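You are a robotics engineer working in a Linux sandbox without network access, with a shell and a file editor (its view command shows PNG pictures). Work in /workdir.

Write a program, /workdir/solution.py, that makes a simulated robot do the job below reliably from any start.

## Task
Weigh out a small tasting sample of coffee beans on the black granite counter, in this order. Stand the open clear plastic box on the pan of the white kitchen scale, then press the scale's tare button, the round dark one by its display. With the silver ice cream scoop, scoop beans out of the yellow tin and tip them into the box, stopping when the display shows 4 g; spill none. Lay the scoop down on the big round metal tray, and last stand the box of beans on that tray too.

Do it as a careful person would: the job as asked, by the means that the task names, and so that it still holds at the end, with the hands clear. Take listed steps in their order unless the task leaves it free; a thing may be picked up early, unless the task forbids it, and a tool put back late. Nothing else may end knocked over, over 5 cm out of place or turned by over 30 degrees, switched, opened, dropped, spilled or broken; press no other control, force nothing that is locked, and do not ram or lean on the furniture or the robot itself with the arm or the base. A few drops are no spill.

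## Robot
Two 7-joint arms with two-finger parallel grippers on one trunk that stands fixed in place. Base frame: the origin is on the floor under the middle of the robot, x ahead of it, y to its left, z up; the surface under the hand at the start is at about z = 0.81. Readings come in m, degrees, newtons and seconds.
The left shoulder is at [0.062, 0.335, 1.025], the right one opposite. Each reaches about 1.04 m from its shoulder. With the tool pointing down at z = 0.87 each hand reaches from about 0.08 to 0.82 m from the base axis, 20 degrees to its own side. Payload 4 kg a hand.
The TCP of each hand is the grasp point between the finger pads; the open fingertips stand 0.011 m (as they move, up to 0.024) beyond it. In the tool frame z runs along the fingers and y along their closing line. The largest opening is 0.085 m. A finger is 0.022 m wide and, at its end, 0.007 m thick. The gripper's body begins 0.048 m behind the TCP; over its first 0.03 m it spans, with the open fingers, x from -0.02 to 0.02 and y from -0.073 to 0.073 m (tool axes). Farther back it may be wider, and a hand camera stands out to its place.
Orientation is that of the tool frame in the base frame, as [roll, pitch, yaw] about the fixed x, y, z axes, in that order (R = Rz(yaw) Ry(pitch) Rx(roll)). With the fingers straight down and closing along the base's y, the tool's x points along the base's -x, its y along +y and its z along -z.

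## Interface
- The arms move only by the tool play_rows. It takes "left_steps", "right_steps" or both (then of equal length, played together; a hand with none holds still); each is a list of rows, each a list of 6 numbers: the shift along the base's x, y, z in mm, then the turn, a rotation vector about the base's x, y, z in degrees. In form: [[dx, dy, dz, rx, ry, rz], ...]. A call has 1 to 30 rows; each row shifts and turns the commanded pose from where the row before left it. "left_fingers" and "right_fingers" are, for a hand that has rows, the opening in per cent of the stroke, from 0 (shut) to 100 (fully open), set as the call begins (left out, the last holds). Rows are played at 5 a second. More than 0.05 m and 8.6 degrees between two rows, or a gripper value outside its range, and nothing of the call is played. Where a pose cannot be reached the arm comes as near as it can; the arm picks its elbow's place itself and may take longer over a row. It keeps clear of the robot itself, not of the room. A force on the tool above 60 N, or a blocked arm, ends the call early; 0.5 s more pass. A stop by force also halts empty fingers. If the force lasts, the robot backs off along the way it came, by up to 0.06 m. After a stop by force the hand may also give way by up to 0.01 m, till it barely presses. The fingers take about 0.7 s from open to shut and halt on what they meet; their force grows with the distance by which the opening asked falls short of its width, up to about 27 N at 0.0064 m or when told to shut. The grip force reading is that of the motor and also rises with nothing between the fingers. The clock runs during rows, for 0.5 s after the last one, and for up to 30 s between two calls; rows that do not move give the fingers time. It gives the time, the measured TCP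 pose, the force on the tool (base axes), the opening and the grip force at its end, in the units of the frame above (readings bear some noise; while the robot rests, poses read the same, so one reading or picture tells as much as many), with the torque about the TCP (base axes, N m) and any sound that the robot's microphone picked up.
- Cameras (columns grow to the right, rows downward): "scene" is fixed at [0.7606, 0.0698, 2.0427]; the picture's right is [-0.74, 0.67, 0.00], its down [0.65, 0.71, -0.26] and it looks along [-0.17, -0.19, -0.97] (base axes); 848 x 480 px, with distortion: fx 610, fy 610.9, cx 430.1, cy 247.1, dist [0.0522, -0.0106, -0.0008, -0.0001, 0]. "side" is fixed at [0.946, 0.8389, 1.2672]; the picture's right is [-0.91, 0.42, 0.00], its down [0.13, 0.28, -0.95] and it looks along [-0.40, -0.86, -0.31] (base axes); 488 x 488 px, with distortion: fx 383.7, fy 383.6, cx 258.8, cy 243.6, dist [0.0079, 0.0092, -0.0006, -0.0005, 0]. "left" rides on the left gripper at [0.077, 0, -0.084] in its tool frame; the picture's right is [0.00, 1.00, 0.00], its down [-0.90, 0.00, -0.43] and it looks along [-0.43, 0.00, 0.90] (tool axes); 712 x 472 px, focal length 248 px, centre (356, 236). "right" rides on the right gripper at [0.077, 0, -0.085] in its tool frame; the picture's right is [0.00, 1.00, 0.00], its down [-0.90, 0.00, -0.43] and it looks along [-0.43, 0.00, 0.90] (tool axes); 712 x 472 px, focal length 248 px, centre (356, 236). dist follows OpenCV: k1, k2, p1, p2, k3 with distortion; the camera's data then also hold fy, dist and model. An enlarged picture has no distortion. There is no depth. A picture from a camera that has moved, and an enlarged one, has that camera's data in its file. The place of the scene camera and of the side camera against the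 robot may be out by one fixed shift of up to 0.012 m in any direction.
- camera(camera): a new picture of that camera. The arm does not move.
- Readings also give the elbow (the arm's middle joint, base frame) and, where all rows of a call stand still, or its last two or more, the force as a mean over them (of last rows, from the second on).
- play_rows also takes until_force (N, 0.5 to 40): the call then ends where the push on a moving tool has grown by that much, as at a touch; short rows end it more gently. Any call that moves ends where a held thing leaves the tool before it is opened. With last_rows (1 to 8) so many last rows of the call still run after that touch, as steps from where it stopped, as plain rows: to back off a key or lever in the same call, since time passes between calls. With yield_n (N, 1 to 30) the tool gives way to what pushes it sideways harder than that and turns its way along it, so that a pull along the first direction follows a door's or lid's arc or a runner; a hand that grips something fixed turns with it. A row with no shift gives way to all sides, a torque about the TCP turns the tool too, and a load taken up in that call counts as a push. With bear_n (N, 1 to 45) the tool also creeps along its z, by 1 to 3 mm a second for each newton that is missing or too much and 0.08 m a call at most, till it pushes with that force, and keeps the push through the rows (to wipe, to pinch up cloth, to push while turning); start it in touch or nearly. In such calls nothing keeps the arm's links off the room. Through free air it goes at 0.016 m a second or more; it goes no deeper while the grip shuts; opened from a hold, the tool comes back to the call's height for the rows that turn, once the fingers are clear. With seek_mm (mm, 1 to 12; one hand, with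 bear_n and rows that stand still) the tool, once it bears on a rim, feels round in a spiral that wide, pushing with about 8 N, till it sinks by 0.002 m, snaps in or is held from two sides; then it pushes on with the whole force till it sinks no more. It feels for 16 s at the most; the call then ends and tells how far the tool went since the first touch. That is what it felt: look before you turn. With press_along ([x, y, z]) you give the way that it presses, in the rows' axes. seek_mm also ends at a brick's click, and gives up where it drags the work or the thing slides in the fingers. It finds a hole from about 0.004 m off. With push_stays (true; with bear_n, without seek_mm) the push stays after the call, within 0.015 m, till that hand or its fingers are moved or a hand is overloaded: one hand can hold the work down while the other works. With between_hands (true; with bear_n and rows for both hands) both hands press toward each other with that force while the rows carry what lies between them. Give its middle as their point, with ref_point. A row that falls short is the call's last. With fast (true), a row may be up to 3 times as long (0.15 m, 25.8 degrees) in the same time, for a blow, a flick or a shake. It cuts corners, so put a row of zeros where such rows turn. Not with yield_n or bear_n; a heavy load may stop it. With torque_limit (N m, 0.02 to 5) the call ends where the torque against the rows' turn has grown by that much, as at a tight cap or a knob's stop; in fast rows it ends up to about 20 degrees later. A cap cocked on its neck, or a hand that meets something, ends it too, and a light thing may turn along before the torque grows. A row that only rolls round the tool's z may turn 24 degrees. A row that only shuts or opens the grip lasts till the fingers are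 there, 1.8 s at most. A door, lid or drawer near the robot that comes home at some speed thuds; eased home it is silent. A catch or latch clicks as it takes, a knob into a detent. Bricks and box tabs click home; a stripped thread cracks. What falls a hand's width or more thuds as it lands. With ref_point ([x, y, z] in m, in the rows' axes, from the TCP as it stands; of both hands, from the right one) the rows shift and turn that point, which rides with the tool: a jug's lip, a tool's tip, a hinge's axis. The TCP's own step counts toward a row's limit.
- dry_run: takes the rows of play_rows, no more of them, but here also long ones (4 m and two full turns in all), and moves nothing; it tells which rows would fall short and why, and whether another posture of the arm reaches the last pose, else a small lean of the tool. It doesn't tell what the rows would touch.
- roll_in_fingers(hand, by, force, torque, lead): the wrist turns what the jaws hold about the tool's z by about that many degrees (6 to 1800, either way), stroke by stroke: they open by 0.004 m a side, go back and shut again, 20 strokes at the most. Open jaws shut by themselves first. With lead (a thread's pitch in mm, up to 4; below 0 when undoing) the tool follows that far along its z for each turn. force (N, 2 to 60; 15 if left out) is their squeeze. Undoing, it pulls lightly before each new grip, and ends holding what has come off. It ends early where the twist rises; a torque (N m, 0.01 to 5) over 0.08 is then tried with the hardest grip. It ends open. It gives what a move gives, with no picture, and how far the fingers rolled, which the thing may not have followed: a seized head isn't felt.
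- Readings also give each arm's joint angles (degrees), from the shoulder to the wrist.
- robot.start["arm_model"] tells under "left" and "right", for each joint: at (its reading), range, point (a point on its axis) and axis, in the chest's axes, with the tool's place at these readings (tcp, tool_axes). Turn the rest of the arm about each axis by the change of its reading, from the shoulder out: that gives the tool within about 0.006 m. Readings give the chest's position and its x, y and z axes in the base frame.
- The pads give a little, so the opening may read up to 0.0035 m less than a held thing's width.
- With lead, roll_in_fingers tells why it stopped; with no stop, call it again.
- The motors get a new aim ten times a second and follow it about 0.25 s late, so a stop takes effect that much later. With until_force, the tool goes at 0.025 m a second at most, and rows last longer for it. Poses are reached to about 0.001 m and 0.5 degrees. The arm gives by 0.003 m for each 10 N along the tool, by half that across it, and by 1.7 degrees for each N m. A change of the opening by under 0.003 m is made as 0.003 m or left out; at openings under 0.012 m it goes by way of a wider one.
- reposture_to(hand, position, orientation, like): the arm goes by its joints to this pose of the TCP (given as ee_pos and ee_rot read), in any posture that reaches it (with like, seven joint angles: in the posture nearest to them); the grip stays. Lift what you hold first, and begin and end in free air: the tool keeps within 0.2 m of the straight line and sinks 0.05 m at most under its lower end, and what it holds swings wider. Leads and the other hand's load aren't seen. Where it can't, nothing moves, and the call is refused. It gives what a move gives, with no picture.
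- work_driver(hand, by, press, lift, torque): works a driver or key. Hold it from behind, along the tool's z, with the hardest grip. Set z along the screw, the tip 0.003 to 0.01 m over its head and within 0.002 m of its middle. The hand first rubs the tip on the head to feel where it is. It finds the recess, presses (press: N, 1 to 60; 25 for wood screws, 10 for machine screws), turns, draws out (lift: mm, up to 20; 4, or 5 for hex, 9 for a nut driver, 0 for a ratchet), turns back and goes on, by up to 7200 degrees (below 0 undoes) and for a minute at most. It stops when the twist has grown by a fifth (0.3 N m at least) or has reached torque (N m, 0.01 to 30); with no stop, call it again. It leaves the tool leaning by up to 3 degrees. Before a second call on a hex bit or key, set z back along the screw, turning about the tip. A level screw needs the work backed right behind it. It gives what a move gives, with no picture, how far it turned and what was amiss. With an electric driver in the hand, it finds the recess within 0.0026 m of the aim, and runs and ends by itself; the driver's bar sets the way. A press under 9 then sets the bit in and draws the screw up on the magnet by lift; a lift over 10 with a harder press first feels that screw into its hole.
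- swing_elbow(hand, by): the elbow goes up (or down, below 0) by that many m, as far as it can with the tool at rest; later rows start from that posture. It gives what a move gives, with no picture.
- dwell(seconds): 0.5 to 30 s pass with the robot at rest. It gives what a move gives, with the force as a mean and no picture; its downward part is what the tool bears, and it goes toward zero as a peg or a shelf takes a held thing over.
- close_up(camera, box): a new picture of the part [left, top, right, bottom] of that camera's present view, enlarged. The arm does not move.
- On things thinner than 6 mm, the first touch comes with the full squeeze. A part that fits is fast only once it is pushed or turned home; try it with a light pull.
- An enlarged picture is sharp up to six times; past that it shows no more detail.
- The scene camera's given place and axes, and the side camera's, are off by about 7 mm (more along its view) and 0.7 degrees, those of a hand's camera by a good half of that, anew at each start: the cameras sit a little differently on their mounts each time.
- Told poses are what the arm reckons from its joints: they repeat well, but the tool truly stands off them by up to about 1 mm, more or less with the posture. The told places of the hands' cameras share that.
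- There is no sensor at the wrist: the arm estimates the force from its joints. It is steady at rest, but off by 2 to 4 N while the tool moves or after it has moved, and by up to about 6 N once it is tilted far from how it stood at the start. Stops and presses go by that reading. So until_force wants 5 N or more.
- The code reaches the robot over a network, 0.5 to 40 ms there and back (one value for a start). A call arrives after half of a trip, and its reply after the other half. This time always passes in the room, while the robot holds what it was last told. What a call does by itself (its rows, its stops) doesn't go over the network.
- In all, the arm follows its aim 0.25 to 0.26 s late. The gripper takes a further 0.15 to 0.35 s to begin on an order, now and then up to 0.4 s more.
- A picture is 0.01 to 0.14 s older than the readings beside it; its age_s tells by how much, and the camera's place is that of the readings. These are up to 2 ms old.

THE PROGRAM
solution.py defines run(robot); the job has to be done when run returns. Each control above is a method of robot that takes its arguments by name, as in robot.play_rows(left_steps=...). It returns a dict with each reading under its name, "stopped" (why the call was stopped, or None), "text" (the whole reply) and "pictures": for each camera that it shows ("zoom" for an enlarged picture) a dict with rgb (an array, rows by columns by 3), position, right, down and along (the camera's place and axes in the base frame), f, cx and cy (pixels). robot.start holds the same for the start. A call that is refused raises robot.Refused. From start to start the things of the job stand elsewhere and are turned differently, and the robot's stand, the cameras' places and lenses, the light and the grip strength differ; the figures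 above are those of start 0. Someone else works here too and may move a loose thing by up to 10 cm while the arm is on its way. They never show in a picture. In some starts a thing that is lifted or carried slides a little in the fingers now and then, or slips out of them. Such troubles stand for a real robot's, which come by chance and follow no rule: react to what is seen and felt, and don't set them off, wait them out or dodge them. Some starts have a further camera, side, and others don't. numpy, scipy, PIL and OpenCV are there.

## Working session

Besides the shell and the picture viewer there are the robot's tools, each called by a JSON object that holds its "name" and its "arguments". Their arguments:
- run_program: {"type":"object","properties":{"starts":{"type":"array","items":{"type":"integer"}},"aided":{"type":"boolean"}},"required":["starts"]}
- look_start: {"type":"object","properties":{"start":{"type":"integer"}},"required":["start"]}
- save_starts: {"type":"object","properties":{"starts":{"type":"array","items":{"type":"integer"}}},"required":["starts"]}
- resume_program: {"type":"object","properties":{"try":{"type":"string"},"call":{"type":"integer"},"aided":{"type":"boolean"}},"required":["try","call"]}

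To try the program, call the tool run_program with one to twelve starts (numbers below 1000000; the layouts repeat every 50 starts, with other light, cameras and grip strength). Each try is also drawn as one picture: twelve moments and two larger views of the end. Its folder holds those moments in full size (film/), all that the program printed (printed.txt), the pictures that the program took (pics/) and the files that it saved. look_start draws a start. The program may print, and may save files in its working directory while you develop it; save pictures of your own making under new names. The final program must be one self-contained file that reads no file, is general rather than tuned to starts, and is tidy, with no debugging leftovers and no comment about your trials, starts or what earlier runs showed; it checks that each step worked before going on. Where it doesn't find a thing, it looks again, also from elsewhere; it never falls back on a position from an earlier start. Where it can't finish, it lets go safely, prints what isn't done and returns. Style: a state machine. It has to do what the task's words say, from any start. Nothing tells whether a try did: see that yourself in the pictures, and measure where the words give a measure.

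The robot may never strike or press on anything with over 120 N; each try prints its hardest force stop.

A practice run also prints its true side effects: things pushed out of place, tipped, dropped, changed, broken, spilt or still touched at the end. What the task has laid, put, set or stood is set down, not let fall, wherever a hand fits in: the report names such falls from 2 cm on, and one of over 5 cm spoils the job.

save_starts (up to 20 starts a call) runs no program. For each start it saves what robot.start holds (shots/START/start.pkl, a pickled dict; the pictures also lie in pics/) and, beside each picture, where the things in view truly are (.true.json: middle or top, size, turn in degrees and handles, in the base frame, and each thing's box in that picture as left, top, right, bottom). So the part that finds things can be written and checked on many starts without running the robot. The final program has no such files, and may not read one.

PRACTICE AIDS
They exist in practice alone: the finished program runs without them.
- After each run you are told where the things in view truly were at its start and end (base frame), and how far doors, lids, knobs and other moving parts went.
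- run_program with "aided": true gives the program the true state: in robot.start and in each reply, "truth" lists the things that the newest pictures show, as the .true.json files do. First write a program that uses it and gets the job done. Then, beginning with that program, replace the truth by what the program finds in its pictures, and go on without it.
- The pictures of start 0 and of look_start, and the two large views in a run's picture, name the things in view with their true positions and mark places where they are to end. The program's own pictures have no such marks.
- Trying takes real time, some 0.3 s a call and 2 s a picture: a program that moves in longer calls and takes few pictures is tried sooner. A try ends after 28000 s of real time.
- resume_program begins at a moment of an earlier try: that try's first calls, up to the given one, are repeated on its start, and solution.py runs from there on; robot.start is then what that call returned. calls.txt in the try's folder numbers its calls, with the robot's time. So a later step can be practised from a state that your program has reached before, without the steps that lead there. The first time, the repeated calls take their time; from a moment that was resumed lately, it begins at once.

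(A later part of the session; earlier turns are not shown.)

```bash
cd /workdir && cat dev/src/30_sight.py
```

```text
# ------------------------------------------------------------------------------------------- sight

COUNTER_MIDDLE, COUNTER_REACH, NEARBY = standing(0.68, 0), (0.4, 0.88), (0.13, 0.13)

CHANNELS = {
    'bright': lambda rgb: rgb.mean(-1),
    'dark': lambda rgb: -rgb.mean(-1),
    'grey': lambda rgb: 2 * rgb.min(-1) - rgb.max(-1),
    'yellow': lambda rgb: rgb[..., :2].min(-1) - rgb[..., 2],
    'blue': lambda rgb: rgb[..., 2] - rgb[..., :2].max(-1)}

# The display's letters as 9 rows of 6 cells, each with its share of ink from 0 to 9.
GLYPHS = {
    '0': '058960 495594 780088 970069 970069 970069 780087 495594 059850',
    '1': '049900 699900 517900 007900 007900 007900 007900 448944 999999',
    '2': '168861 795696 550098 000396 003881 039810 297000 895444 999999',
    '3': '169961 695597 330088 002594 008971 001287 540069 795598 169972',
    '4': '001880 005990 019890 065590 281590 661691 899999 111691 000480',
    '5': '599995 595442 690100 798981 795697 000089 440089 796796 169960',
    '6': '058971 495485 780000 975651 996696 970069 870069 495597 058861',
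    '7': '999999 555698 000493 001970 006920 019700 049400 069300 079200',
    '8': '169971 693496 780087 395593 189981 781187 960079 793397 279971',
    '9': '169950 794594 960087 960088 795699 167588 000087 783593 279940',
    'g': '179768 693299 870069 970059 780089 497799 024269 372287 169971'}


class Picture:
    """A picture with its camera, whose frame has x to the right, y down and z along the view.

    For a hand's camera, opening is the free width between the fingers.
    """

    def __init__(self, data, opening=None, mount_error=np.eye(4)):
        self.rgb = np.asarray(data['rgb'], np.float32)
        self.told_pose = shift(*data['position'])
        self.told_pose[:3, :3] = Rotation.from_matrix(np.transpose([data['right'], data['down'], data['along']])).as_matrix()
        self.pose = self.told_pose @ mount_error
        self.focal = np.array([data['f'], data.get('fy', data['f'])])
        self.centre = np.array([data['cx'], data['cy']])
        self.distortion = data.get('dist')
        self.opening = opening

    def rays(self, points):
        """Sideways offsets at unit depth, and depths."""
        local = (points - self.pose[:3, 3]) @ self.pose[:3, :3]
        depth = np.maximum(local[..., 2:], 0.001)
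        return local[..., :2] / depth, depth[..., 0]

    def pixels(self, points):
        rays = self.rays(points)[0].clip(-3, 3)
        if self.distortion is not None:
            k1, k2, p1, p2, k3 = self.distortion
            x, y, square = rays[..., 0], rays[..., 1], (rays ** 2).sum(-1).clip(0, 2)
            rays = rays * (1 + square * (k1 + square * (k2 + square * k3)))[..., None] + np.stack(
                [2 * p1 * x * y + p2 * (square + 2 * x * x), 2 * p2 * x * y + p1 * (square + 2 * y * y)], -1)
        return self.centre + self.focal * rays

    def shows(self, points):
        """Whether the points lie in the picture and clear of the camera's own gripper."""
        pixels = self.pixels(points)
        inside = ((pixels > 3) & (pixels < np.array(self.rgb.shape[1::-1]) - 4)).all(-1)
        if self.opening is not None:
            rays = self.rays(points)[0]
            aside, down = np.abs(rays[..., 0]), rays[..., 1]
            between_fingers = (aside < min(4.5 * (self.opening - 0.012), 0.18)) & (down < 0.65)
            inside &= between_fingers | (down < 0.17 + 0.4 * np.maximum(aside - 0.35, 0))
        return inside

    def colours(self, points):
        pixels = self.pixels(points).astype(np.float32)
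        return cv2.remap(self.rgb, pixels, None, cv2.INTER_LINEAR, borderMode=cv2.BORDER_REPLICATE)

    def from_above(self, frame, half_cells, step, block=None):
        """The frame's plane, rows along its x and columns along its y, and the cells in view and not on the block's edge."""
        def grid(finer):
            x, y = (step * ((np.arange((2 * half + 1) * finer) + 0.5) / finer - half - 0.5) for half in half_cells)
            return frame[:3, 3] + x[:, None, None] * frame[:3, 0] + y[None, :, None] * frame[:3, 1]
        finer = int(np.clip(np.ceil(step * self.focal[0] / norm(frame[:3, 3] - self.pose[:3, 3]) / 1.5), 1, 3))
        shown = self.shows(grid(1))
        if block is not None:
            eye, top = self.pose[:3, 3], block.pose[2, 3] + block.height
            shown &= np.abs(block.side_distance(eye + (grid(1) - eye) * (eye[2] - top) / (eye[2] - frame[2, 3]))) > 0.007
        return cv2.resize(self.colours(grid(finer)), shown.shape[::-1], interpolation=cv2.INTER_AREA), shown


def doubled(vectors):
    """Level vectors with their angles doubled and their lengths squared, so that opposite ones become alike."""
    x, y = vectors[..., 0], vectors[..., 1]
    return np.stack([x * x - y * y, 2 * x * y], -1)


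def search(picture, thing, frame, reach, yaws, step=0.003, support=None):
    """Yields distinct poses within reach (x, y) of the frame, each with how well the thing's outlines match there, best first.

    On a light support the outlines are faint, and lighter or darker than it; the support's own edge does not count.
    """
    faint = support is not None
    outlines = thing.outlines + (thing.faint_outlines if faint else [])
    size = int(np.hypot(thing.shape.length, thing.shape.width) / 2 / step) + 3
    cells = np.ceil(np.array(reach) / step).astype(int)
    scores, in_view = np.zeros((2, len(yaws), *(2 * cells + 1)), np.float32)
    for outline in outlines:
        rgb, shown = picture.from_above(raised(frame, outline.points[0, 2]), cells + size, step, support)
        channel = cv2.GaussianBlur(CHANNELS['bright' if faint else outline.channel](rgb), (0, 0), 0.9)
        slope = np.dstack(np.gradient(channel)) / (cv2.GaussianBlur(rgb.mean(-1), (0, 0), 1.5) + 20)[..., None]
        slope *= (shown / np.sqrt((slope ** 2).sum(-1) + (0.005 if faint else 0.06) ** 2))[..., None]
        if faint:
            slope = cv2.GaussianBlur(doubled(slope), (0, 0), 0.8)
        points, normals, weight = outline.points, outline.normals, 1.0
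        if outline.ridge:
            normals, weight = np.r_[normals, -normals], 0.5
            points = np.r_[points, points] + 1.1 * step * normals
        for index, yaw in enumerate(yaws):
            pattern = np.zeros((2 * size + 1, 2 * size + 1, 3), np.float32)
            rows, columns = (np.round(apply(turn('z', yaw), points)[:, :2] / step).astype(int) + size).T
            inward = apply(turn('z', yaw), -normals)[:, :2]
            np.add.at(pattern, (rows, columns), weight * np.c_[doubled(inward) if faint else inward, np.ones(len(rows))])
            scores[index] += cv2.matchTemplate(slope, pattern[..., :2].copy(), cv2.TM_CCORR)
            in_view[index] += cv2.matchTemplate(shown.astype(np.float32), pattern[..., 2].copy(), cv2.TM_CCORR)
    total = sum(len(outline.points) for outline in outlines)
    scores /= np.maximum(in_view, 0.4 * total) * 0.8 + 0.2 * total
    offsets = np.moveaxis(np.indices(scores.shape[1:]), 0, -1) * step - cells * step
    for _ in range(4):
        index, *cell = np.unravel_index(scores.argmax(), scores.shape)
        offset = offsets[tuple(cell)]
        yield frame @ shift(*offset) @ turn('z', yaws[index]), float(scores.max())
        alike = np.abs(wrapped(np.subtract(yaws, yaws[index]), thing.period or 360)) < 30
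        scores[alike[:, None, None] & (norm(offsets - offset, axis=-1) < 0.04)] = 0


@dataclass
class Marks:
    """Points of a thing's outlines, each with the line in a picture on which it was seen."""
    picture: Picture
    points: np.ndarray
    rays: np.ndarray
    normals: np.ndarray
    sought: int

    def misses(self, pose):
        rays, depth = self.picture.rays(apply(pose, self.points))
        return ((rays - self.rays) * self.normals).sum(-1) * depth


def find_marks(picture, outlines, pose, reach, faintest):
    """Looks across the outlines, as far as reach to either side, for the edges that belong to them."""
    found, sought = [], 0
    for outline in outlines:
        points, normals = apply(pose, outline.points), outline.normals @ pose[:3, :3].T
        tangents = np.cross(pose[:3, 2], normals)
        pixel = np.median(picture.rays(points)[1]) / picture.focal[0]
        blur = max(0.8 * pixel, reach / 8, 0.0005 * outline.ridge)
        step = blur / 2
        offsets = step * np.arange(-int(reach / step) - 6, int(reach / step) + 7)
        across = points[:, None] + offsets[:, None] * normals[:, None]
        rgb = np.mean([picture.colours(across + part * tangents[:, None]) for part in (-0.001, 0, 0.001)], 0)
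        profile = CHANNELS[outline.channel](rgb) / (rgb.mean((1, 2))[:, None] + 20)
        strength = -gaussian_filter1d(profile, 2, order=1 + outline.ridge, mode='nearest') * (10 if outline.ridge else 5)
        peaks = (strength > np.roll(strength, 1, 1)) & (strength >= np.roll(strength, -1, 1)) & (np.abs(offsets) <= reach)
        best = (peaks * np.sqrt(strength.clip(0)) * (1 - 0.5 * (offsets / reach) ** 2)).argmax(1).clip(1, len(offsets) - 2)
        before, peak, after = (strength[np.arange(len(best)), best + side] for side in (-1, 0, 1))
        offset = offsets[best] + step * ((after - before) / (2 * (2 * peak - before - after) + 1e-9)).clip(-1, 1)
        spots = points + offset[:, None] * normals
        rays = picture.rays(spots)[0]
        square = (picture.rays(spots + 0.001 * tangents)[0] - rays)[:, ::-1] * [1, -1]
        shown = picture.shows(points)
        sought += shown.sum()
        row = np.c_[outline.points, rays, square / (norm(square, axis=1, keepdims=True) + 1e-12)]
        found.append(row[shown & (peak > faintest) & (best > 1)])
    return Marks(picture, *np.split(np.concatenate(found), [3, 5], axis=1), sought)


def robust_solution(misses, values, leeway, tolerance):
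    """Improves the values, each expected within its leeway of zero, so that most misses fall under the tolerance."""
    def residuals(scaled):
        miss = misses(scaled * leeway) / tolerance
        return np.r_[np.sign(miss) * np.sqrt(np.log1p(miss ** 2)), scaled]
    return least_squares(residuals, values / leeway, max_nfev=25).x * leeway


def fit(picture, outlines, guess, leeway, reaches=(0.007, 0.004, 0.003), faintest=0.12):
    """Nudges the guess onto the outlines in the picture.

    Gives the pose, the share of the outlines in view that agree with it, and the marks.
    """
    values, leeway = np.zeros(6), np.array(leeway) + 1e-6
    for reach in reaches:
        marks = find_marks(picture, outlines, guess @ nudge(values), reach, faintest)
        values = robust_solution(lambda tried: marks.misses(guess @ nudge(tried)), values, leeway, reach / 4)
    pose = guess @ nudge(values)
    tolerance = max(0.0015, 1.2 * norm(pose[:3, 3] - picture.pose[:3, 3]) / picture.focal[0])
    total = sum(len(outline.points) for outline in outlines)
    return pose, (np.abs(marks.misses(pose)) < tolerance).sum() / max(marks.sought, 0.35 * total), marks


def locate(picture, thing, near, reach):
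    """The pose of a thing that stands on the counter within reach (x, y) of a frame; None if it is not seen there."""
    best, found = 1.15, None
    for guess, match in search(picture, thing, near, reach, np.arange(0, thing.period or 1, 6), 0.003 + 0.001 * (max(reach) > 0.2)):
        if match + 1 > best:
            pose, share, _ = fit(picture, thing.outlines, guess, [0.01, 0.01, 0, 0, 0, 5 * bool(thing.period)])
            if share > 0.5 and match + share > best:
                best, found = match + share, pose
    return found


def locate_on(picture, thing, support, height):
    """The pose of a thing that stands on a light support, or None.  Near its last pose a fainter trace of it counts."""
    def best(frame, reach, yaws):
        return next(search(picture, thing, at_height(frame, COUNTER + height), reach, yaws, 0.002, support))
    near, near_match = best(thing.pose, (0.012, 0.012), np.arange(-6, 7, 3))
    far, far_match = best(support.pose, NEARBY, np.arange(0, thing.period, 3))
    if far_match > max(near_match + 0.1, 0.5):
        return far
    return near if near_match > 0.4 else None


def locate_red(picture, others):
    """The pose of a red thing of the mug's size that stands apart from the other blocks, or None."""
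    spots = np.stack(np.meshgrid(np.arange(0.3, 1.1, 0.005), np.arange(-1, 1, 0.005), [COUNTER + MUG.height / 2]), -1)[:, :, 0]
    red, green, blue = np.moveaxis(picture.colours(spots), -1, 0)
    sight = picture.pose[:3, 3] - spots
    found = picture.shows(spots) & (sight[..., 2] > 0.6 * norm(sight, axis=-1))
    found &= (red > 1.45 * np.maximum(green, blue) + 8) & (green < blue + 0.17 * red)
    for block in others:
        found &= block.side_distance(spots) > 0.015
    share = cv2.GaussianBlur(np.float32(found), (0, 0), 5)
    return standing(*spots.reshape(-1, 3)[share.argmax(), :2]) if share.max() > 0.25 else None


def bare_counter(picture, block):
    """Whether the picture shows nothing but the dark counter where the block would stand."""
    ring = np.c_[block.outline(0.01)[0] * 1.2, np.zeros(len(block.outline(0.01)[0]))]
    spots = apply(block.pose, np.linspace(0, 1, 8)[:, None, None] * ring)
    middle = np.stack(np.meshgrid(np.arange(0.45, 0.9, 0.02), np.arange(-0.5, 0.5, 0.02), [COUNTER]), -1)[:, :, 0]
    return picture.shows(spots).all() and (picture.colours(spots).max(-1) > 1.6 * np.median(picture.colours(middle)) + 15).mean() < 0.02


def letters_in(blot):
    """The letters that a blot of ink stands for; neighbouring digits may touch."""
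    height, width = blot.shape
    if height < 20:
        return '-'
    text = ''
    for ink in np.array_split(blot, max(round(width / height / 0.77), 1), axis=1):
        columns = np.flatnonzero(ink.mean(0) >= min(0.07, ink.mean()))
        cells = 9 * cv2.resize(np.float32(ink[:, columns[0]:columns[-1] + 1]), (6, 9), interpolation=cv2.INTER_AREA).ravel()
        misfit, letter = min((np.abs(cells - [*map(int, rows.replace(' ', ''))]).mean(), letter) for letter, rows in GLYPHS.items())
        text += letter if misfit < 1.3 else '?'
    return text


def read_display(picture, scale_pose):
    """The grams that the display shows, or None if it cannot be read."""
    window = Thing('display', DISPLAY, 360, [top_edge(DISPLAY.at(None), 'dark', spacing=0.003)])
    guess, _ = next(search(picture, window, scale_pose @ DISPLAY.pose, (0.015, 0.015), [0], 0.0015))
    pose, share, _ = fit(picture, window.outlines, guess, [0.003, 0.003, 0.003, 0, 0, 1], (0.003, 0.002))
    rgb, _ = picture.from_above(pose @ standing(0, 0, 180, DISPLAY.height), (44, 112), 0.00025)
    grey = cv2.GaussianBlur(rgb.mean(-1), (0, 0), 1)
    _, labels, boxes, _ = cv2.connectedComponentsWithStats(np.uint8(grey < np.percentile(grey, [2, 70]).mean()))
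    text = ''.join(letters_in(labels[top:top + height, left:left + width] == label)
                   for (left, top, width, height, area), label in sorted(zip(boxes[1:].tolist(), count(1))) if area > 120)
    return int(text[:-1]) if share > 0.7 and re.fullmatch(r'-?\d+g', text) else None


def measure_grip(picture, tool, grip):
    """The grip on the scoop, which may have pivoted or slid between the pads; None if it is not clearly seen."""
    outlines = scoop_from_behind()
    scoops = np.array([tool @ turn('y', pivot) @ inv(grip) @ shift(y=aside)
                       for pivot, aside in product(np.arange(-24, 12, 0.5), (-0.0015, 0, 0.0015))])
    inner, outer = (picture.colours(apply(scoops, outlines[0].points + offset * outlines[0].normals)).mean(-1)
                    for offset in (-0.001, 0.0015))
    guess = scoops[np.tanh(2 * (inner - outer) / (inner + outer + 40)).mean(1).argmax()]
    pose, share, _ = fit(picture, outlines, guess, [0.004, 0.001, 0.004, 0, 2, 0], (0.003, 0.002, 0.0012))
    return inv(pose) @ tool if share > 0.8 else None


class Eyes:
    """The cameras, and the errors of their mounts as far as these are known."""

    def __init__(self, body):
        self.body = body
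        self.first = dict(body.readings['pictures'])
        self.fixed = [camera for camera in ('scene', 'side') if camera in self.first]
        self.mounts = {arm.name: (arm, inv(arm.pose) @ Picture(self.first[arm.name]).pose) for arm in body.arms}
        self.errors = dict.fromkeys(self.first, np.eye(4))

    def develop(self, camera, data):
        arm = self.mounts[camera][0] if camera in self.mounts else None
        return Picture(data, arm and (0.0 if arm.holding else arm.width), self.errors[camera])

    def picture(self, camera):
        return self.develop(camera, self.body.call('camera', camera=camera)['pictures'][camera])

    def view(self, camera):
        """The camera's first picture, moved to where the camera is now."""
        view = self.develop(camera, self.first[camera])
        if camera in self.mounts:
            arm, mount = self.mounts[camera]
            view.pose = arm.pose @ mount
        return view

    def close_up(self, camera, point, radius):
        view = self.view(camera)
        half = radius * view.focal[0] / view.rays(point)[1]
        corners = (view.pixels(point) + np.array([[-half], [half]])).clip(0, view.rgb.shape[1::-1])
        reply = self.body.call('close_up', camera=camera, box=corners.astype(int).ravel().tolist())
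        return self.develop(camera, reply['pictures']['zoom'])

    def calibrate(self, sightings, guess):
        """Finds the mount errors from each camera's marks of one standing thing; gives that thing's pose."""
        def misses(values):
            for (camera, series), error in zip(sightings.items(), values[3:].reshape(-1, 6)):
                self.errors[camera] = nudge(error)
                for marks in series:
                    marks.picture.pose = marks.picture.told_pose @ self.errors[camera]
            pose = guess @ standing(*values[:3], z=0)
            return np.concatenate([marks.misses(pose) for series in sightings.values() for marks in series])
        mount = np.array([0.001, 0.001, 0.002, 0.1, 0.1, 0.1])
        leeway = np.concatenate([[0.05, 0.05, 5]] + [mount * (1 if camera in self.mounts else 2) for camera in sightings])
        values = np.zeros(len(leeway))
        for tolerance in (0.004, 0.0015, 0.0006):
            values = robust_solution(misses, values, leeway, tolerance)
        misses(values)
        pose = guess @ standing(*values[:3], z=0)
        if any(np.median(np.abs(marks.misses(pose))) > 0.005 for series in sightings.values() for marks in series):
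            self.errors = dict.fromkeys(self.first, np.eye(4))
            raise Trouble('the views of the scale disagree')
        return pose
```

```bash
cd /workdir && cat dev/src/40_arm.py dev/src/50_scooping.py
```

```text
# -------------------------------------------------------------------------------------------- arms

# Longest row (m, degrees) of each pace.
QUICK, STEADY, SLOW = (0.09, 18), (0.04, 8), (0.012, 5)
REST = np.zeros(6)

# Balls (x, y, z, radius) that cover the gripper, its camera and the wrist, in the tool frame.
TOOL_BALLS = np.array([
    [0, 0.02, -0.002, 0.012], [0, -0.02, -0.002, 0.012], [0, 0.04, -0.055, 0.026], [0, -0.04, -0.055, 0.026],
    [0, 0, -0.1, 0.042], [0, 0, -0.15, 0.046], [0, 0, -0.2, 0.049], [0, 0, -0.255, 0.052], [0, 0, -0.31, 0.055],
    [0.077, 0, -0.1, 0.03], [0.055, 0, -0.165, 0.042]])
BALL_RADII = np.r_[TOOL_BALLS[:, 3], [0.055] * 5]
CAMERA_PLACE = shift(0.077, 0, -0.085)
WRIST, WRIST_REACH = 0.31, 0.71  # From the TCP to the wrist, and at most from the shoulder to the wrist.
TRUNK = Block(0.2, 0.42, 0.05, 1.7, shift())
TRAVEL = COUNTER + 0.16
ENOUGH_SLACK, AMPLE_SLACK = 0.3, 1.2


class Choice(NamedTuple):
    """One of several routes, with the joints at its end."""
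    cost: float
    index: int
    joints: np.ndarray


class Arm:
    """One arm: its model, a forecast of how it will follow rows, and its moves."""

    def __init__(self, body, name):
        self.body, self.name = body, name
        self.side = 1 if name == 'left' else -1
        model = body.readings['arm_model'][name]
        chest = shift(*body.readings['chest position'])
        chest[:3, :3] = np.transpose(body.readings['chest axes'])
        self.rest = np.radians(model['at'])
        self.lowest, self.highest = np.radians(model['range']).T
        self.points = apply(chest, model['point'])
        self.axes = np.array(model['axis']) @ chest[:3, :3].T
        self.axes /= norm(self.axes, axis=1, keepdims=True)
        self.crosses = np.cross(np.eye(3), self.axes[:, None])
        tool = shift(*model['tcp'])
        tool[:3, :3] = Rotation.from_matrix(np.transpose(model['tool_axes'])).as_matrix()
        self.tool = chest @ tool
        self.shoulder = self.points[1]
        self.home = standing(0.28, self.side * 0.71, self.side * 30, COUNTER + 0.26) @ DOWN
        self.home_joints = self.upright_joints(self.home)
        self.holding = None
        self.grip = None

    @property
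    def pose(self):
        pose = shift(*self.body.readings[self.name + '_ee_pos'])
        pose[:3, :3] = Rotation.from_euler('xyz', self.body.readings[self.name + '_ee_rot'], degrees=True).as_matrix()
        return pose

    @property
    def joints(self):
        return np.radians([self.body.readings[self.name + '_joint angles']])

    @property
    def width(self):
        return self.body.readings[self.name + '_width']

    # The model

    def forward(self, joints):
        """Tool poses, and each joint's point and axis, for rows of joint angles."""
        moved = np.tile(np.eye(4), (len(joints), 1, 1))
        points, axes = [], []
        for angle, point, axis, cross in zip((joints - self.rest).T[..., None, None], self.points, self.axes, self.crosses):
            points.append(moved[:, :3, :3] @ point + moved[:, :3, 3])
            axes.append(moved[:, :3, :3] @ axis)
            moved[:, :3, :3] = moved[:, :3, :3] @ (np.eye(3) + np.sin(angle) * cross + (1 - np.cos(angle)) * (cross @ cross))
            moved[:, :3, 3] = points[-1] - moved[:, :3, :3] @ point
        return moved @ self.tool, np.stack(points, 1), np.stack(axes, 1)

    def follow(self, joints, aims):
        """The least change of the joints toward the aims, as the robot's controller makes it."""
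        tool, points, axes = self.forward(joints)
        error = np.c_[aims[:, :3, 3] - tool[:, :3, 3],
                      0.3 * np.radians(rotation_vector(aims[:, :3, :3] @ np.swapaxes(tool[:, :3, :3], 1, 2)))]
        effect = np.concatenate([np.cross(axes, tool[:, None, :3, 3] - points), 0.3 * axes], 2)
        change = (effect @ np.linalg.solve(np.swapaxes(effect, 1, 2) @ effect + 4e-4 * np.eye(6), error[..., None]))[..., 0]
        change *= np.minimum(1, 0.5 / (np.abs(change).max(1, keepdims=True) + 1e-9))
        return np.clip(joints + change, self.lowest, self.highest)

    def upright_joints(self, pose):
        """The joints that reach the pose with the upper arm leaning forward and neither arm bone twisted."""
        joints = np.radians([[base, 20, 0, 80, 0, 85, wrist] for base, wrist in product((-90, 0, 90), repeat=2)])
        for _ in range(30):
            joints = self.follow(joints, np.broadcast_to(pose, (len(joints), 4, 4)))
        miss = norm(self.forward(joints)[0] - pose, axis=(1, 2))
        return joints[[(100 * miss + np.abs(joints[:, [0, 2, 4]]).sum(1) - joints[:, 1]).argmin()]]

    def balls(self, joints):
        """Centres of the balls that cover the arm from the upper arm on, and the tool poses."""
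        tool, points, _ = self.forward(joints)
        elbow, wrist = points[:, 3], tool[:, :3, 3] - WRIST * tool[:, :3, 2]
        links = [(self.shoulder + 2 * elbow) / 3, elbow] + [elbow + part * (wrist - elbow) for part in (0.25, 0.5, 0.75)]
        return np.concatenate([apply(tool, TOOL_BALLS[:, :3]), np.stack(links, 1)], 1), tool

    def slack(self, joints, aims, blocks, other):
        """What the arm has to spare in itself, and from its surroundings: in centimetres and tens of degrees."""
        centres, tool = self.balls(joints)
        miss = norm(tool[:, :3] - aims[:, :3], axis=1) @ [0.2, 0.2, 0.2, 1]
        limits = np.degrees(np.minimum(joints - self.lowest, self.highest - joints)).min(1)
        trunk = (TRUNK.distance(centres[:, :-5]) - BALL_RADII[:-5]).min(1)
        room = centres[..., 2] - COUNTER
        for block in blocks:
            room = np.minimum(room, block.distance(centres))
        for posture in other:
            room = np.minimum(room, (norm(centres[:, :, None] - posture, axis=-1) - BALL_RADII).min(2) - 0.015)
        return np.array([np.minimum.reduce([limits / 10, trunk / 0.01, (0.012 - miss) / 0.004]),
                         (room - BALL_RADII).min(1) / 0.01]).clip(max=2)

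    def run_through(self, stretch, joints, blocks, other):
        least = np.full((2, len(joints)), 2.0)
        steps = stretch.rows_needed(0.05, 14)
        lacking = (1 - self.slack(joints, stretch.start, blocks, other)).clip(0)
        for step in range(1, steps + 1):
            aims = stretch.at(step / steps)
            joints = self.follow(self.follow(joints, aims), aims)
            least = np.minimum(least, self.slack(joints, aims, blocks, other) + lacking * (1 - step / steps))
        return joints, least

    def forecast(self, routes, blocks=(), joints=None, other=()):
        """Follows routes of key poses in thought; other holds the balls of the other arm, for each of its postures.

        Gives each route's least slack, its joints from key to key, and which of its stretches yaw the long way round.
        """
        postures = [np.broadcast_to(self.joints if joints is None else joints, (len(routes), 7))]
        least, last, long_ways = np.full(len(routes), 2.0), self.forward(postures[0])[0], []
        for key in np.swapaxes(routes, 0, 1):
            ends, long_way = postures[-1].copy(), np.zeros(len(routes), bool)
            alive = np.flatnonzero(least >= min(least.max(), 0))
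            stretch = Stretch(last[alive], key[alive])
            ends[alive], slack = self.run_through(stretch, ends[alive], blocks, other)
            doubtful = np.flatnonzero((slack[0] < 1) & (np.abs(stretch.yaw) > 30))
            if len(doubtful):
                routes_in_doubt = alive[doubtful]
                stretch = Stretch(last[routes_in_doubt], key[routes_in_doubt], True)
                other_ends, other_slack = self.run_through(stretch, postures[-1][routes_in_doubt], blocks, other)
                better = other_slack[0] > slack[0, doubtful] + 0.3
                slack[:, doubtful[better]] = other_slack[:, better]
                ends[routes_in_doubt[better]], long_way[routes_in_doubt[better]] = other_ends[better], True
            least[alive], last = np.minimum(least[alive], slack.min(0)), key
            postures.append(ends)
            long_ways.append(long_way)
        return least, np.stack(postures, 1), np.transpose(long_ways)

    def rank(self, routes, costs, blocks, joints=None, other=()):
        """The routes that work, cheapest first; scant slack and long joint travel add to their costs."""
        if not len(routes):
            return []
        slack, postures, _ = self.forecast(np.asarray(routes), blocks, joints, other)
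        costs = costs + (AMPLE_SLACK - slack).clip(0) * 1.5 + 0.04 * np.abs(np.diff(postures, axis=1)).sum((1, 2))
        return [Choice(costs[index], index, postures[index, -1:]) for index in np.argsort(costs) if slack[index] >= ENOUGH_SLACK]

    def way_to(self, pose, joints=None):
        """Up to the height of travel, across, and down to the pose."""
        start = self.pose if joints is None else self.forward(joints)[0][0]
        return [self.over(start), self.over(pose), pose]

    def reaches(self, poses):
        """Whether the arm is long enough for any of the poses."""
        return (norm(poses[:, :3, 3] - WRIST * poses[:, :3, 2] - self.shoulder, axis=1) < WRIST_REACH + 0.01).any()

    def over(self, pose):
        """The pose at the height of travel, drawn in toward the shoulder as far as the arm's length asks."""
        high = at_least(pose, TRAVEL)
        wrist = high[:3, 3] - WRIST * high[:3, 2] - self.shoulder
        beyond = norm(wrist[:2]) - np.sqrt(max(WRIST_REACH ** 2 - wrist[2] ** 2, 0))
        return shift(*-wrist[:2] / norm(wrist[:2]) * np.clip(beyond, 0, high[2, 3] - pose[2, 3])) @ high

    # Moves

    def play(self, rows, fingers=None, **options):
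        """Plays rows; tells why the robot stopped, if it did."""
        if fingers is not None:
            options[self.name + '_fingers'] = fingers
        for first in range(0, len(rows), 30):
            steps = {self.name + '_steps': np.asarray(rows[first:first + 30], float).tolist()}
            stopped = self.body.call('play_rows', **steps, **options)['stopped']
            if stopped:
                return stopped
        return None

    def rows_to(self, keys, pace, eased=False):
        poses = [self.pose]
        wide = np.abs(Stretch(np.array(poses + keys[:-1]), np.array(keys)).yaw).max() > 30
        for key, long_way in zip(keys, self.forecast(np.array([keys]))[2][0] if wide else [False] * len(keys)):
            stretch = Stretch(poses[-1][None], key[None], long_way)
            rows = stretch.rows_needed(*pace)
            if eased:
                parts = (1 - np.cos(np.linspace(0, np.pi, int(rows * 1.6) + 3)[1:])) / 2
            else:
                parts = np.arange(1, rows + 1) / rows
            poses += [stretch.at(part)[0] for part in parts]
        poses = np.array(poses)
        return np.c_[1000 * np.diff(poses[:, :3, 3], axis=0), rotation_vector(poses[1:] @ inv(poses[:-1]))]

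    def go(self, keys, pace=STEADY, fingers=None, eased=False):
        """Moves through the key poses and checks that the tool arrives with what it holds."""
        for _ in range(3):
            rows = self.rows_to(keys, pace, eased)
            stopped = self.play([*rows, REST] if pace is QUICK else rows, fingers, fast=pace is QUICK)
            self.check_hold(stopped)
            distance, angle = gap(self.pose, keys[-1])
            if distance < 0.005 and angle < 2.5:
                return
            if stopped or distance > 0.03 or angle > 12:
                break
            keys = keys[-1:]
        raise Trouble(f'the {self.name} hand ended {distance:.3f} m and {angle:.0f} degrees from its aim ({stopped})')

    def feel_toward(self, pose, force):
        """Moves slowly until the pose or a touch; tells how far short the tool stopped."""
        self.check_hold(self.play(self.rows_to([pose], (0.005, 4)), until_force=force))
        return gap(self.pose, pose)[0]

    def set_fingers(self, opening):
        self.play([REST], opening)

    def check_hold(self, stopped):
        if self.holding and stopped and 'left the tool' in stopped:
            self.body.call('dwell', seconds=1.0)
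        if self.holding and self.width < self.holding.widths[0]:
            thing, self.holding = self.holding, None
            fallen = self.pose @ inv(self.grip)
            thing.pose = standing(*fallen[:2, 3], yaw_of(fallen))
            raise Trouble(f'the {thing.name} slipped out of the {self.name} hand')

    def straighten(self):
        """Goes home by the joints, into the upright posture, from which the routes to the counter are in range."""
        def by_joints():
            orientation = Rotation.from_matrix(self.home[:3, :3]).as_euler('xyz', degrees=True)
            self.body.call('reposture_to', hand=self.name, position=self.home[:3, 3].tolist(),
                           orientation=orientation.tolist(), like=np.degrees(self.home_joints[0]).tolist())
        if self.pose[2, 3] < TRAVEL:
            self.play(self.rows_to([self.over(self.pose)], STEADY))
        try:
            by_joints()
        except Trouble:
            self.play(self.rows_to(self.way_to(self.home), STEADY))
            with suppress(Trouble):
                by_joints()

    def park(self, blocks):
        """Goes home, out of the way of the other arm and of the cameras."""
        if gap(self.pose, self.home)[0] > 0.02:
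            route = self.way_to(self.home)
            for choice in self.rank([route], 0, blocks, other=self.body.other(self).postures()):
                if np.abs(choice.joints - self.home_joints).max() < 1:
                    return self.go(route, QUICK)
        if np.abs(self.joints - self.home_joints).max() > 1 or gap(self.pose, self.home)[0] > 0.02:
            self.straighten()

    def postures(self, ahead=()):
        """The arm's balls as it stands and at each of the tool poses ahead."""
        return self.balls(self.forecast(np.array([ahead]))[1][0] if len(ahead) else self.joints)[0]


class Body:
    """The robot's readings and arms."""

    def __init__(self, robot):
        self.robot = robot
        self.readings = dict(robot.start)
        self.arms = [Arm(self, 'left'), Arm(self, 'right')]

    def other(self, arm):
        return self.arms[arm is self.arms[0]]

    def call(self, control, **arguments):
        try:
            reply = getattr(self.robot, control)(**arguments)
        except self.robot.Refused as refusal:
            raise Trouble(f'{control} was refused: {refusal}') from refusal
        self.readings.update(reply)
        return reply


# ---------------------------------------------------------------------------------------- scooping

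# These give poses of the scoop.  A frame lies on the floor of the tin or the box, its x the way that the scoop heads.
CARRY_PITCH = 35
CARRY_HEIGHT, MOUTH_HEIGHT, POUR_HEIGHT = 0.145, 0.078, 0.056
DIG_DEPTH = 0.02
FULL_TILT = 88


class Scooping(NamedTuple):
    """A plan for a dig and the pour that follows it."""
    cost: float
    tin_frame: np.ndarray
    box_frame: np.ndarray
    roll_side: int

    def above(self):
        return bowl_at(at_height(self.box_frame, COUNTER), CARRY_HEIGHT)

    def tipped(self, tilt):
        return bowl_at(self.box_frame, POUR_HEIGHT, roll=self.roll_side * roll_for(tilt))


def bowl_at(frame, height, pitch=CARRY_PITCH, roll=0.0):
    return frame @ shift(z=height) @ turn('y', pitch) @ turn('x', roll) @ inv(BOWL)


def lip_at(frame, ahead, height, pitch):
    return frame @ shift(ahead, 0, height) @ turn('y', pitch) @ inv(LIP)


def roll_for(tilt):
    """The roll that, at the carrying pitch, tilts the bowl so far from level."""
    return np.degrees(np.arccos(np.cos(np.radians(tilt)) / np.cos(np.radians(CARRY_PITCH))))


def rolling(frame, height, first, last, pitch=CARRY_PITCH, step=15):
    return [bowl_at(frame, height, pitch, roll) for roll in np.linspace(first, last, int(abs(last - first) / step) + 2)[1:]]


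def plunge(frame):
    """From the tin's mouth down to the beans, steep enough for the handle to clear the rim."""
    return [bowl_at(frame, MOUTH_HEIGHT, pitch) for pitch in (47, 58)] + [lip_at(frame, 0.008, 0.05, 68)]


def dig_stroke(frame, depth):
    """Into the beans, across the tin, and straight up."""
    return [lip_at(frame, *key) for key in ((0.008, depth, 68), (0.016, depth, 62), (0.024, depth, 56), (0.032, depth, 52),
                                            (0.032, 0.052, 50))]


def settling(frame):
    """Rocks the full bowl in the tin's mouth, so that loose beans fall back there and not on the way."""
    return ([bowl_at(frame, MOUTH_HEIGHT - 0.004, 42), bowl_at(frame, MOUTH_HEIGHT, 28)] + rolling(frame, MOUTH_HEIGHT, 0, 22, 28)
            + rolling(frame, MOUTH_HEIGHT, 22, -22, 28) + [bowl_at(frame, MOUTH_HEIGHT, 32, -10), bowl_at(frame, MOUTH_HEIGHT)])


def pouring_frames(box_pose):
    """Frames in the box, and sides to roll to, from which the beans fall along its length."""
    return [(abs(angle - 45) / 50, box_pose @ turn('z', end) @ shift(-0.015) @ turn('z', side * angle), side)
            for end, side, angle in product((0, 180), (1, -1), (25, 40, 55, 70))]


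def plan_pours(arm, grip, box_pose, blocks, digs):
    """The pairs of one of the digs (cost, frame, joints) and a pour after it that work, cheapest first."""
    pairs = list(product(digs, pouring_frames(box_pose)))
    routes = [np.array([bowl_at(at_height(frame, COUNTER), CARRY_HEIGHT), bowl_at(frame, POUR_HEIGHT),
                        *rolling(frame, POUR_HEIGHT, 0, side * roll_for(FULL_TILT), step=45)]) @ grip
              for _, (_, frame, side) in pairs]
    costs = [dig[0] + pour[0] + abs(wrapped(yaw_of(pour[1]) - yaw_of(dig[1]))) / 200 for dig, pour in pairs]
    choices = arm.rank(routes, np.array(costs), blocks, np.reshape([dig[2] for dig, _ in pairs], (-1, 7)))
    return [Scooping(choice.cost, pairs[choice.index][0][1], *pairs[choice.index][1][1:]) for choice in choices]


def plan_scooping(arm, grip, tin_pose, box_pose, blocks, joints=None):
    """The best headings for a dig and for the pour that follows it, or None."""
    frames = [standing(*tin_pose[:2, 3], heading) for heading in range(0, 360, 15)]
    routes = [np.array([bowl_at(frame, CARRY_HEIGHT), bowl_at(frame, MOUTH_HEIGHT), plunge(frame)[-1],
                        *dig_stroke(frame, DIG_DEPTH)[::3], bowl_at(frame, MOUTH_HEIGHT, 28, 22),
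                        bowl_at(frame, MOUTH_HEIGHT, 28, -22), bowl_at(frame, CARRY_HEIGHT)]) @ grip for frame in frames]
    digs = [(dig.cost, frames[dig.index], dig.joints) for dig in arm.rank(routes, 0, blocks, joints)[:6]]
    return next(iter(plan_pours(arm, grip, box_pose, blocks, digs)), None)
```

```bash
cd /workdir && cat dev/src/60_worker.py
```

```text
# ------------------------------------------------------------------------------- looking and moving

HOVER = 0.05


def views_of(point, distance, tilts, turn_step=45):
    """Tool poses whose camera sees the point from that distance, clear of the fingers; the cost grows with the tilt."""
    return [(tilt / 50, shift(*point) @ turn('z', side) @ turn('y', tilt) @ turn('z', roll - side) @ shift(z=distance)
             @ DOWN @ turn('y', 8) @ inv(CAMERA_PLACE))
            for tilt in tilts for side in range(0, 360 if tilt else 1, turn_step) for roll in range(0, 360, 30)]


class Worker:
    """Finds things, takes them and puts them down."""

    def __init__(self, robot):
        self.body = Body(robot)
        self.arms = self.body.arms
        self.eyes = Eyes(self.body)
        self.things = things_of_the_job()
        self.scale, self.tray, self.box, self.tin, self.scoop, self.lid, self.mug = self.things
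        self.overview = None

    def holder(self, thing):
        return next((arm for arm in self.arms if arm.holding is thing), None)

    def free_arms(self):
        return [arm for arm in self.arms if not arm.holding]

    def standing_things(self, *ignored):
        return [thing for thing in self.things if thing.pose is not None and thing not in ignored and not self.holder(thing)]

    def blocks(self, *ignored):
        """What the arms keep clear of; they may reach down into the tray."""
        return [replace(thing.block, height=TRAY_FLOOR + 0.002) if thing is self.tray else thing.block
                for thing in self.standing_things(*ignored)]

    def park(self, *arms):
        for arm in sorted(arms or self.arms, key=lambda arm: level_gap(arm.pose, arm.home)):
            if not arm.holding:
                arm.park(self.blocks())

    # Looking

    def support_under(self, pose):
        """The scale or the tray, if a thing in this pose stands on it."""
        return next((support for support in (self.scale, self.tray)
                     if support.pose is not None and support.block.side_distance(pose[:3, 3]) < -0.02), None)

    def supports_for(self, thing, anywhere):
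        """What the thing may stand on, None being the counter, beginning with what it last stood on."""
        if thing.origin is None or thing is self.tin:
            return [None]
        supports = [support for support in (self.scale, self.tray) if anywhere or support.block.side_distance(thing.place) < 0.05]
        return sorted([None, *supports], key=lambda support: support is not self.support_under(thing.pose))

    def spot(self, picture, thing, anywhere=False):
        """Looks for the thing in the picture, near its last place or anywhere; notes its pose if it is there."""
        for support in self.supports_for(thing, anywhere):
            height = {None: 0.0, self.scale: SCALE.height, self.tray: TRAY_FLOOR}[support]
            if thing is self.mug:
                pose = locate_red(picture, self.blocks(thing))
            elif support:
                pose = locate_on(picture, thing, support.block, height)
            elif anywhere or thing.pose is None:
                pose = locate(picture, thing, COUNTER_MIDDLE, COUNTER_REACH)
            else:
                pose = locate(picture, thing, at_height(thing.pose, COUNTER), NEARBY)
            if pose is not None and self.support_under(pose) in (support, thing):
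                yaw = yaw_of(pose)
                if thing.pose is not None:
                    yaw = yaw_of(thing.pose) + (wrapped(yaw - yaw_of(thing.pose), thing.period) if thing.period else 0)
                thing.pose = standing(*pose[:2, 3], yaw, COUNTER + height)
                return True
        return False

    def has_moved(self, picture, thing, tolerance=0.02):
        """Whether the picture shows the thing away from its known pose; only then the new pose is noted."""
        before = thing.pose
        self.spot(picture, thing)
        distance, angle = gap(before, thing.pose)
        if distance > tolerance or angle > 10:
            return True
        thing.pose = before
        return False

    def plan_view(self, views, arms, other=()):
        """The arm and its route to the best of the views, clear of the other arm's postures; None if there is none."""
        found = []
        for arm in arms:
            routes = [arm.way_to(pose) for _, pose in views]
            choices = arm.rank(routes, np.array([cost for cost, _ in views]), self.blocks(), other=other)
            found += [(choice.cost, arm, routes[choice.index]) for choice in choices[:1]]
        return min(found, key=lambda option: option[0])[1:] if found else None

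    def go_to_view(self, views, arms, other=()):
        """Takes a free hand to the best of the views, parking the other arm unless its postures are given."""
        plan = self.plan_view(views, arms, other)
        if plan is None:
            raise OutOfReach('no hand can get a view')
        arm, route = plan
        if not len(other):
            self.park(self.body.other(arm))
        arm.go(route, QUICK)
        return arm

    def look_from_above(self, point, distance):
        """A picture of the point's surroundings from a free hand."""
        busy = [arm.postures()[0] for arm in self.arms if arm.holding]
        arm = self.go_to_view(views_of(point, distance, (0, 25, 45), 90), self.free_arms(), busy)
        return self.eyes.picture(arm.name)

    def find(self, thing):
        """Looks for a thing where it last was, then with the fixed cameras, then all over the counter."""
        if thing.pose is not None and self.spot(self.look_from_above(thing.place, 0.32), thing):
            return
        self.park()
        if thing.pose is not None and self.spot(self.eyes.close_up('scene', thing.place, 0.2), thing):
            return
        if any(self.spot(self.eyes.picture(camera), thing, anywhere=True) for camera in self.eyes.fixed):
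            return
        for y in (0.55, 0.2, -0.2, -0.55):
            if self.spot(self.look_from_above((0.62, y, COUNTER), 0.42), thing, anywhere=True):
                return
        raise Trouble(f'the {thing.name} is nowhere to be seen')

    def approach(self, thing, plan, fingers):
        """Brings a hand over the thing, anew if that has moved.  plan() gives the arm and its tool's pose in the thing's frame."""
        looked_round = False
        for _ in range(4):
            arm, tool = plan()
            self.park(self.body.other(arm))
            arm.go(arm.way_to(raised(thing.pose @ tool, HOVER)), QUICK, fingers)
            before = thing.pose
            if self.spot(self.eyes.picture(arm.name), thing) or looked_round:
                distance, angle = gap(before, thing.pose)
                if distance < 0.02 and angle < 10:
                    return arm, tool
            else:
                self.find(thing)
                looked_round = gap(before, thing.pose)[0] < 0.01
        raise Trouble(f'the {thing.name} cannot be seen well enough')

    def calibrate(self):
        """Finds how the cameras sit on their mounts, from several views of the scale."""
        def sighting(picture):
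            guess, _ = next(search(picture, self.scale, self.scale.pose, (0.14, 0.14), np.arange(-30, 31, 3), 0.005))
            _, share, marks = fit(picture, self.scale.outlines, guess, [0.01, 0.01, 0.015, 1, 1, 2], (0.015, 0.008, 0.003, 0.002))
            return [marks] if share > 0.6 else []
        sightings = {'scene': sighting(self.eyes.close_up('scene', self.scale.place, 0.2))}
        for arm in self.arms:
            views, sightings[arm.name] = views_of(raised(self.scale.pose, SCALE.height)[:3, 3], 0.27, (0, 20, 35)), []
            for _ in range(3):
                self.go_to_view(views, [arm])
                sightings[arm.name] += sighting(self.eyes.picture(arm.name))
                views = [(cost, pose) for cost, pose in views if abs(wrapped(yaw_of(pose) - yaw_of(arm.pose))) > 70]
        if not all(sightings[arm.name] for arm in self.arms):
            raise Trouble('a hand camera did not see the scale')
        self.scale.pose = self.eyes.calibrate(sightings, self.scale.pose)

    # Moving things

    def carry_height(self, thing, start, end):
        """The least height at which the thing clears everything between two poses."""
        way = np.linspace(start[:3, 3], end[:3, 3], 15)
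        radius = thing.shape.length / 2 + 0.005
        tops = [other.place[2] + other.shape.height for other in self.standing_things(thing)
                if other.block.side_distance(way).min() < radius]
        return max(tops + [start[2, 3], end[2, 3]]) + 0.016

    def plan_put(self, arm, thing, grip, places, joints=None, sag=0.0):
        """The cost and the tool's route for bringing the held thing to the best of the places, or None."""
        start = (arm.pose if joints is None else arm.forward(joints)[0][0]) @ inv(grip)
        floor = at_height(start, COUNTER)
        heights = np.array([self.carry_height(thing, floor, place) + sag for _, place in places])
        routes = [np.array([at_least(start, height), at_height(place, height), place, raised(place, HOVER)]) @ grip
                  for height, (_, place) in zip(heights, places)]
        costs = np.array([cost for cost, _ in places]) + 5 * (heights - COUNTER)
        for choice in arm.rank(routes, costs, self.blocks(thing), joints):
            return choice.cost, list(routes[choice.index])
        return None

    def plan_take(self, thing, grips, afterwards, places=None):
        """The hand and grip that take the thing at the least cost, counting afterwards(arm, grip, joints)."""
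        options = []
        for arm in self.arms:
            usable = [(cost, grip) for cost, grip in grips if places is None or arm.reaches(places @ grip)]
            routes = [arm.way_to(raised(thing.pose @ grip, HOVER)) + [thing.pose @ grip] for _, grip in usable]
            choices = arm.rank(routes, np.array([cost for cost, _ in usable]), self.blocks(thing))
            options += [(choice, arm, usable[choice.index][1]) for choice in choices]
        least, best = np.inf, None
        for number, (choice, arm, grip) in enumerate(sorted(options, key=lambda option: option[0].cost)):
            if best and (choice.cost + 1 > least or number > 15):
                break
            later = afterwards(arm, grip, choice.joints)
            if later and choice.cost + later[0] < least:
                least, best = choice.cost + later[0], (arm, grip)
        if best is None:
            raise OutOfReach(f'no hand can take the {thing.name} and go on with it')
        return best

    def take(self, thing, grips, afterwards, places=None):
        """Grips the thing where it stands; gives the arm that holds it."""
        arm, grip = self.approach(thing, lambda: self.plan_take(thing, grips, afterwards, places), thing.opening)
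        if thing.origin is None:
            thing.origin = thing.pose
        aim = thing.pose @ grip
        if level_gap(arm.pose, aim) > 0.003:
            arm.go([raised(aim, HOVER - 0.01)])
        if arm.feel_toward(aim, 10) < 0.006:
            arm.set_fingers(0)
            if thing.widths[0] < arm.width < thing.widths[1]:
                arm.holding, arm.grip = thing, grip
                return arm
        self.let_go(arm, thing)
        raise Trouble(f'the fingers missed the {thing.name}')

    def let_go(self, arm, thing):
        arm.holding = None
        arm.set_fingers(thing.opening)
        arm.go([raised(arm.pose, HOVER)])

    def put(self, arm, places, sag=0.0):
        """Sets the held thing down by feel on the best of the places; by sag it may hang lower than its grip tells."""
        thing = arm.holding
        plan = self.plan_put(arm, thing, arm.grip, places, sag=sag)
        if plan is None:
            raise OutOfReach(f'the {arm.name} hand cannot put the {thing.name} down there')
        lifted, above, aim, _ = plan[1]
        self.park(self.body.other(arm))
        arm.go([lifted])
        arm.go([above], eased=True)
        support = self.support_under(aim @ inv(arm.grip))
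        if support and self.has_moved(self.eyes.picture(arm.name), support):
            raise Trouble(f'the {support.name} has moved')
        if arm.feel_toward(raised(aim, -0.005), 14 if sag else 8) > 0.022:
            arm.go([above])
            raise Trouble(f'something is in the way under the {thing.name}')
        thing.pose = aim @ inv(arm.grip)
        self.let_go(arm, thing)

    def bring(self, thing, grips, places):
        """Moves the thing to the best of the places; gives the arm that did it."""
        def putting(arm, grip, joints):
            return self.plan_put(arm, thing, grip, places, joints)
        arm = self.holder(thing) or self.take(thing, grips, putting, np.reshape([place for _, place in places], (-1, 4, 4)))
        self.put(arm, places)
        return arm

    def free_places(self, thing, yaws, cost_of, enough):
        """The cheapest places on the bare counter with room for the thing and for fingers round it."""
        others = [other.block for other in self.standing_things(thing)]
        outline = top_edge(thing.shape, 'grey', spacing=0.02).points
        places, spots = [], [standing(x, y) for x, y in product(np.arange(0.4, 0.85, 0.035), np.arange(-0.7, 0.71, 0.035))]
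        for spot in sorted(spots, key=cost_of):
            if len(places) < enough and all(level_gap(spot, place) > 0.045 for _, place in places):
                places += [(cost_of(spot), pose) for pose in (spot @ turn('z', yaw) for yaw in yaws)
                           if all(block.side_distance(apply(pose, outline)).min() > 0.015 + block.height / 2 for block in others)
                           and bare_counter(self.overview, thing.shape.at(pose))]
        return places
```

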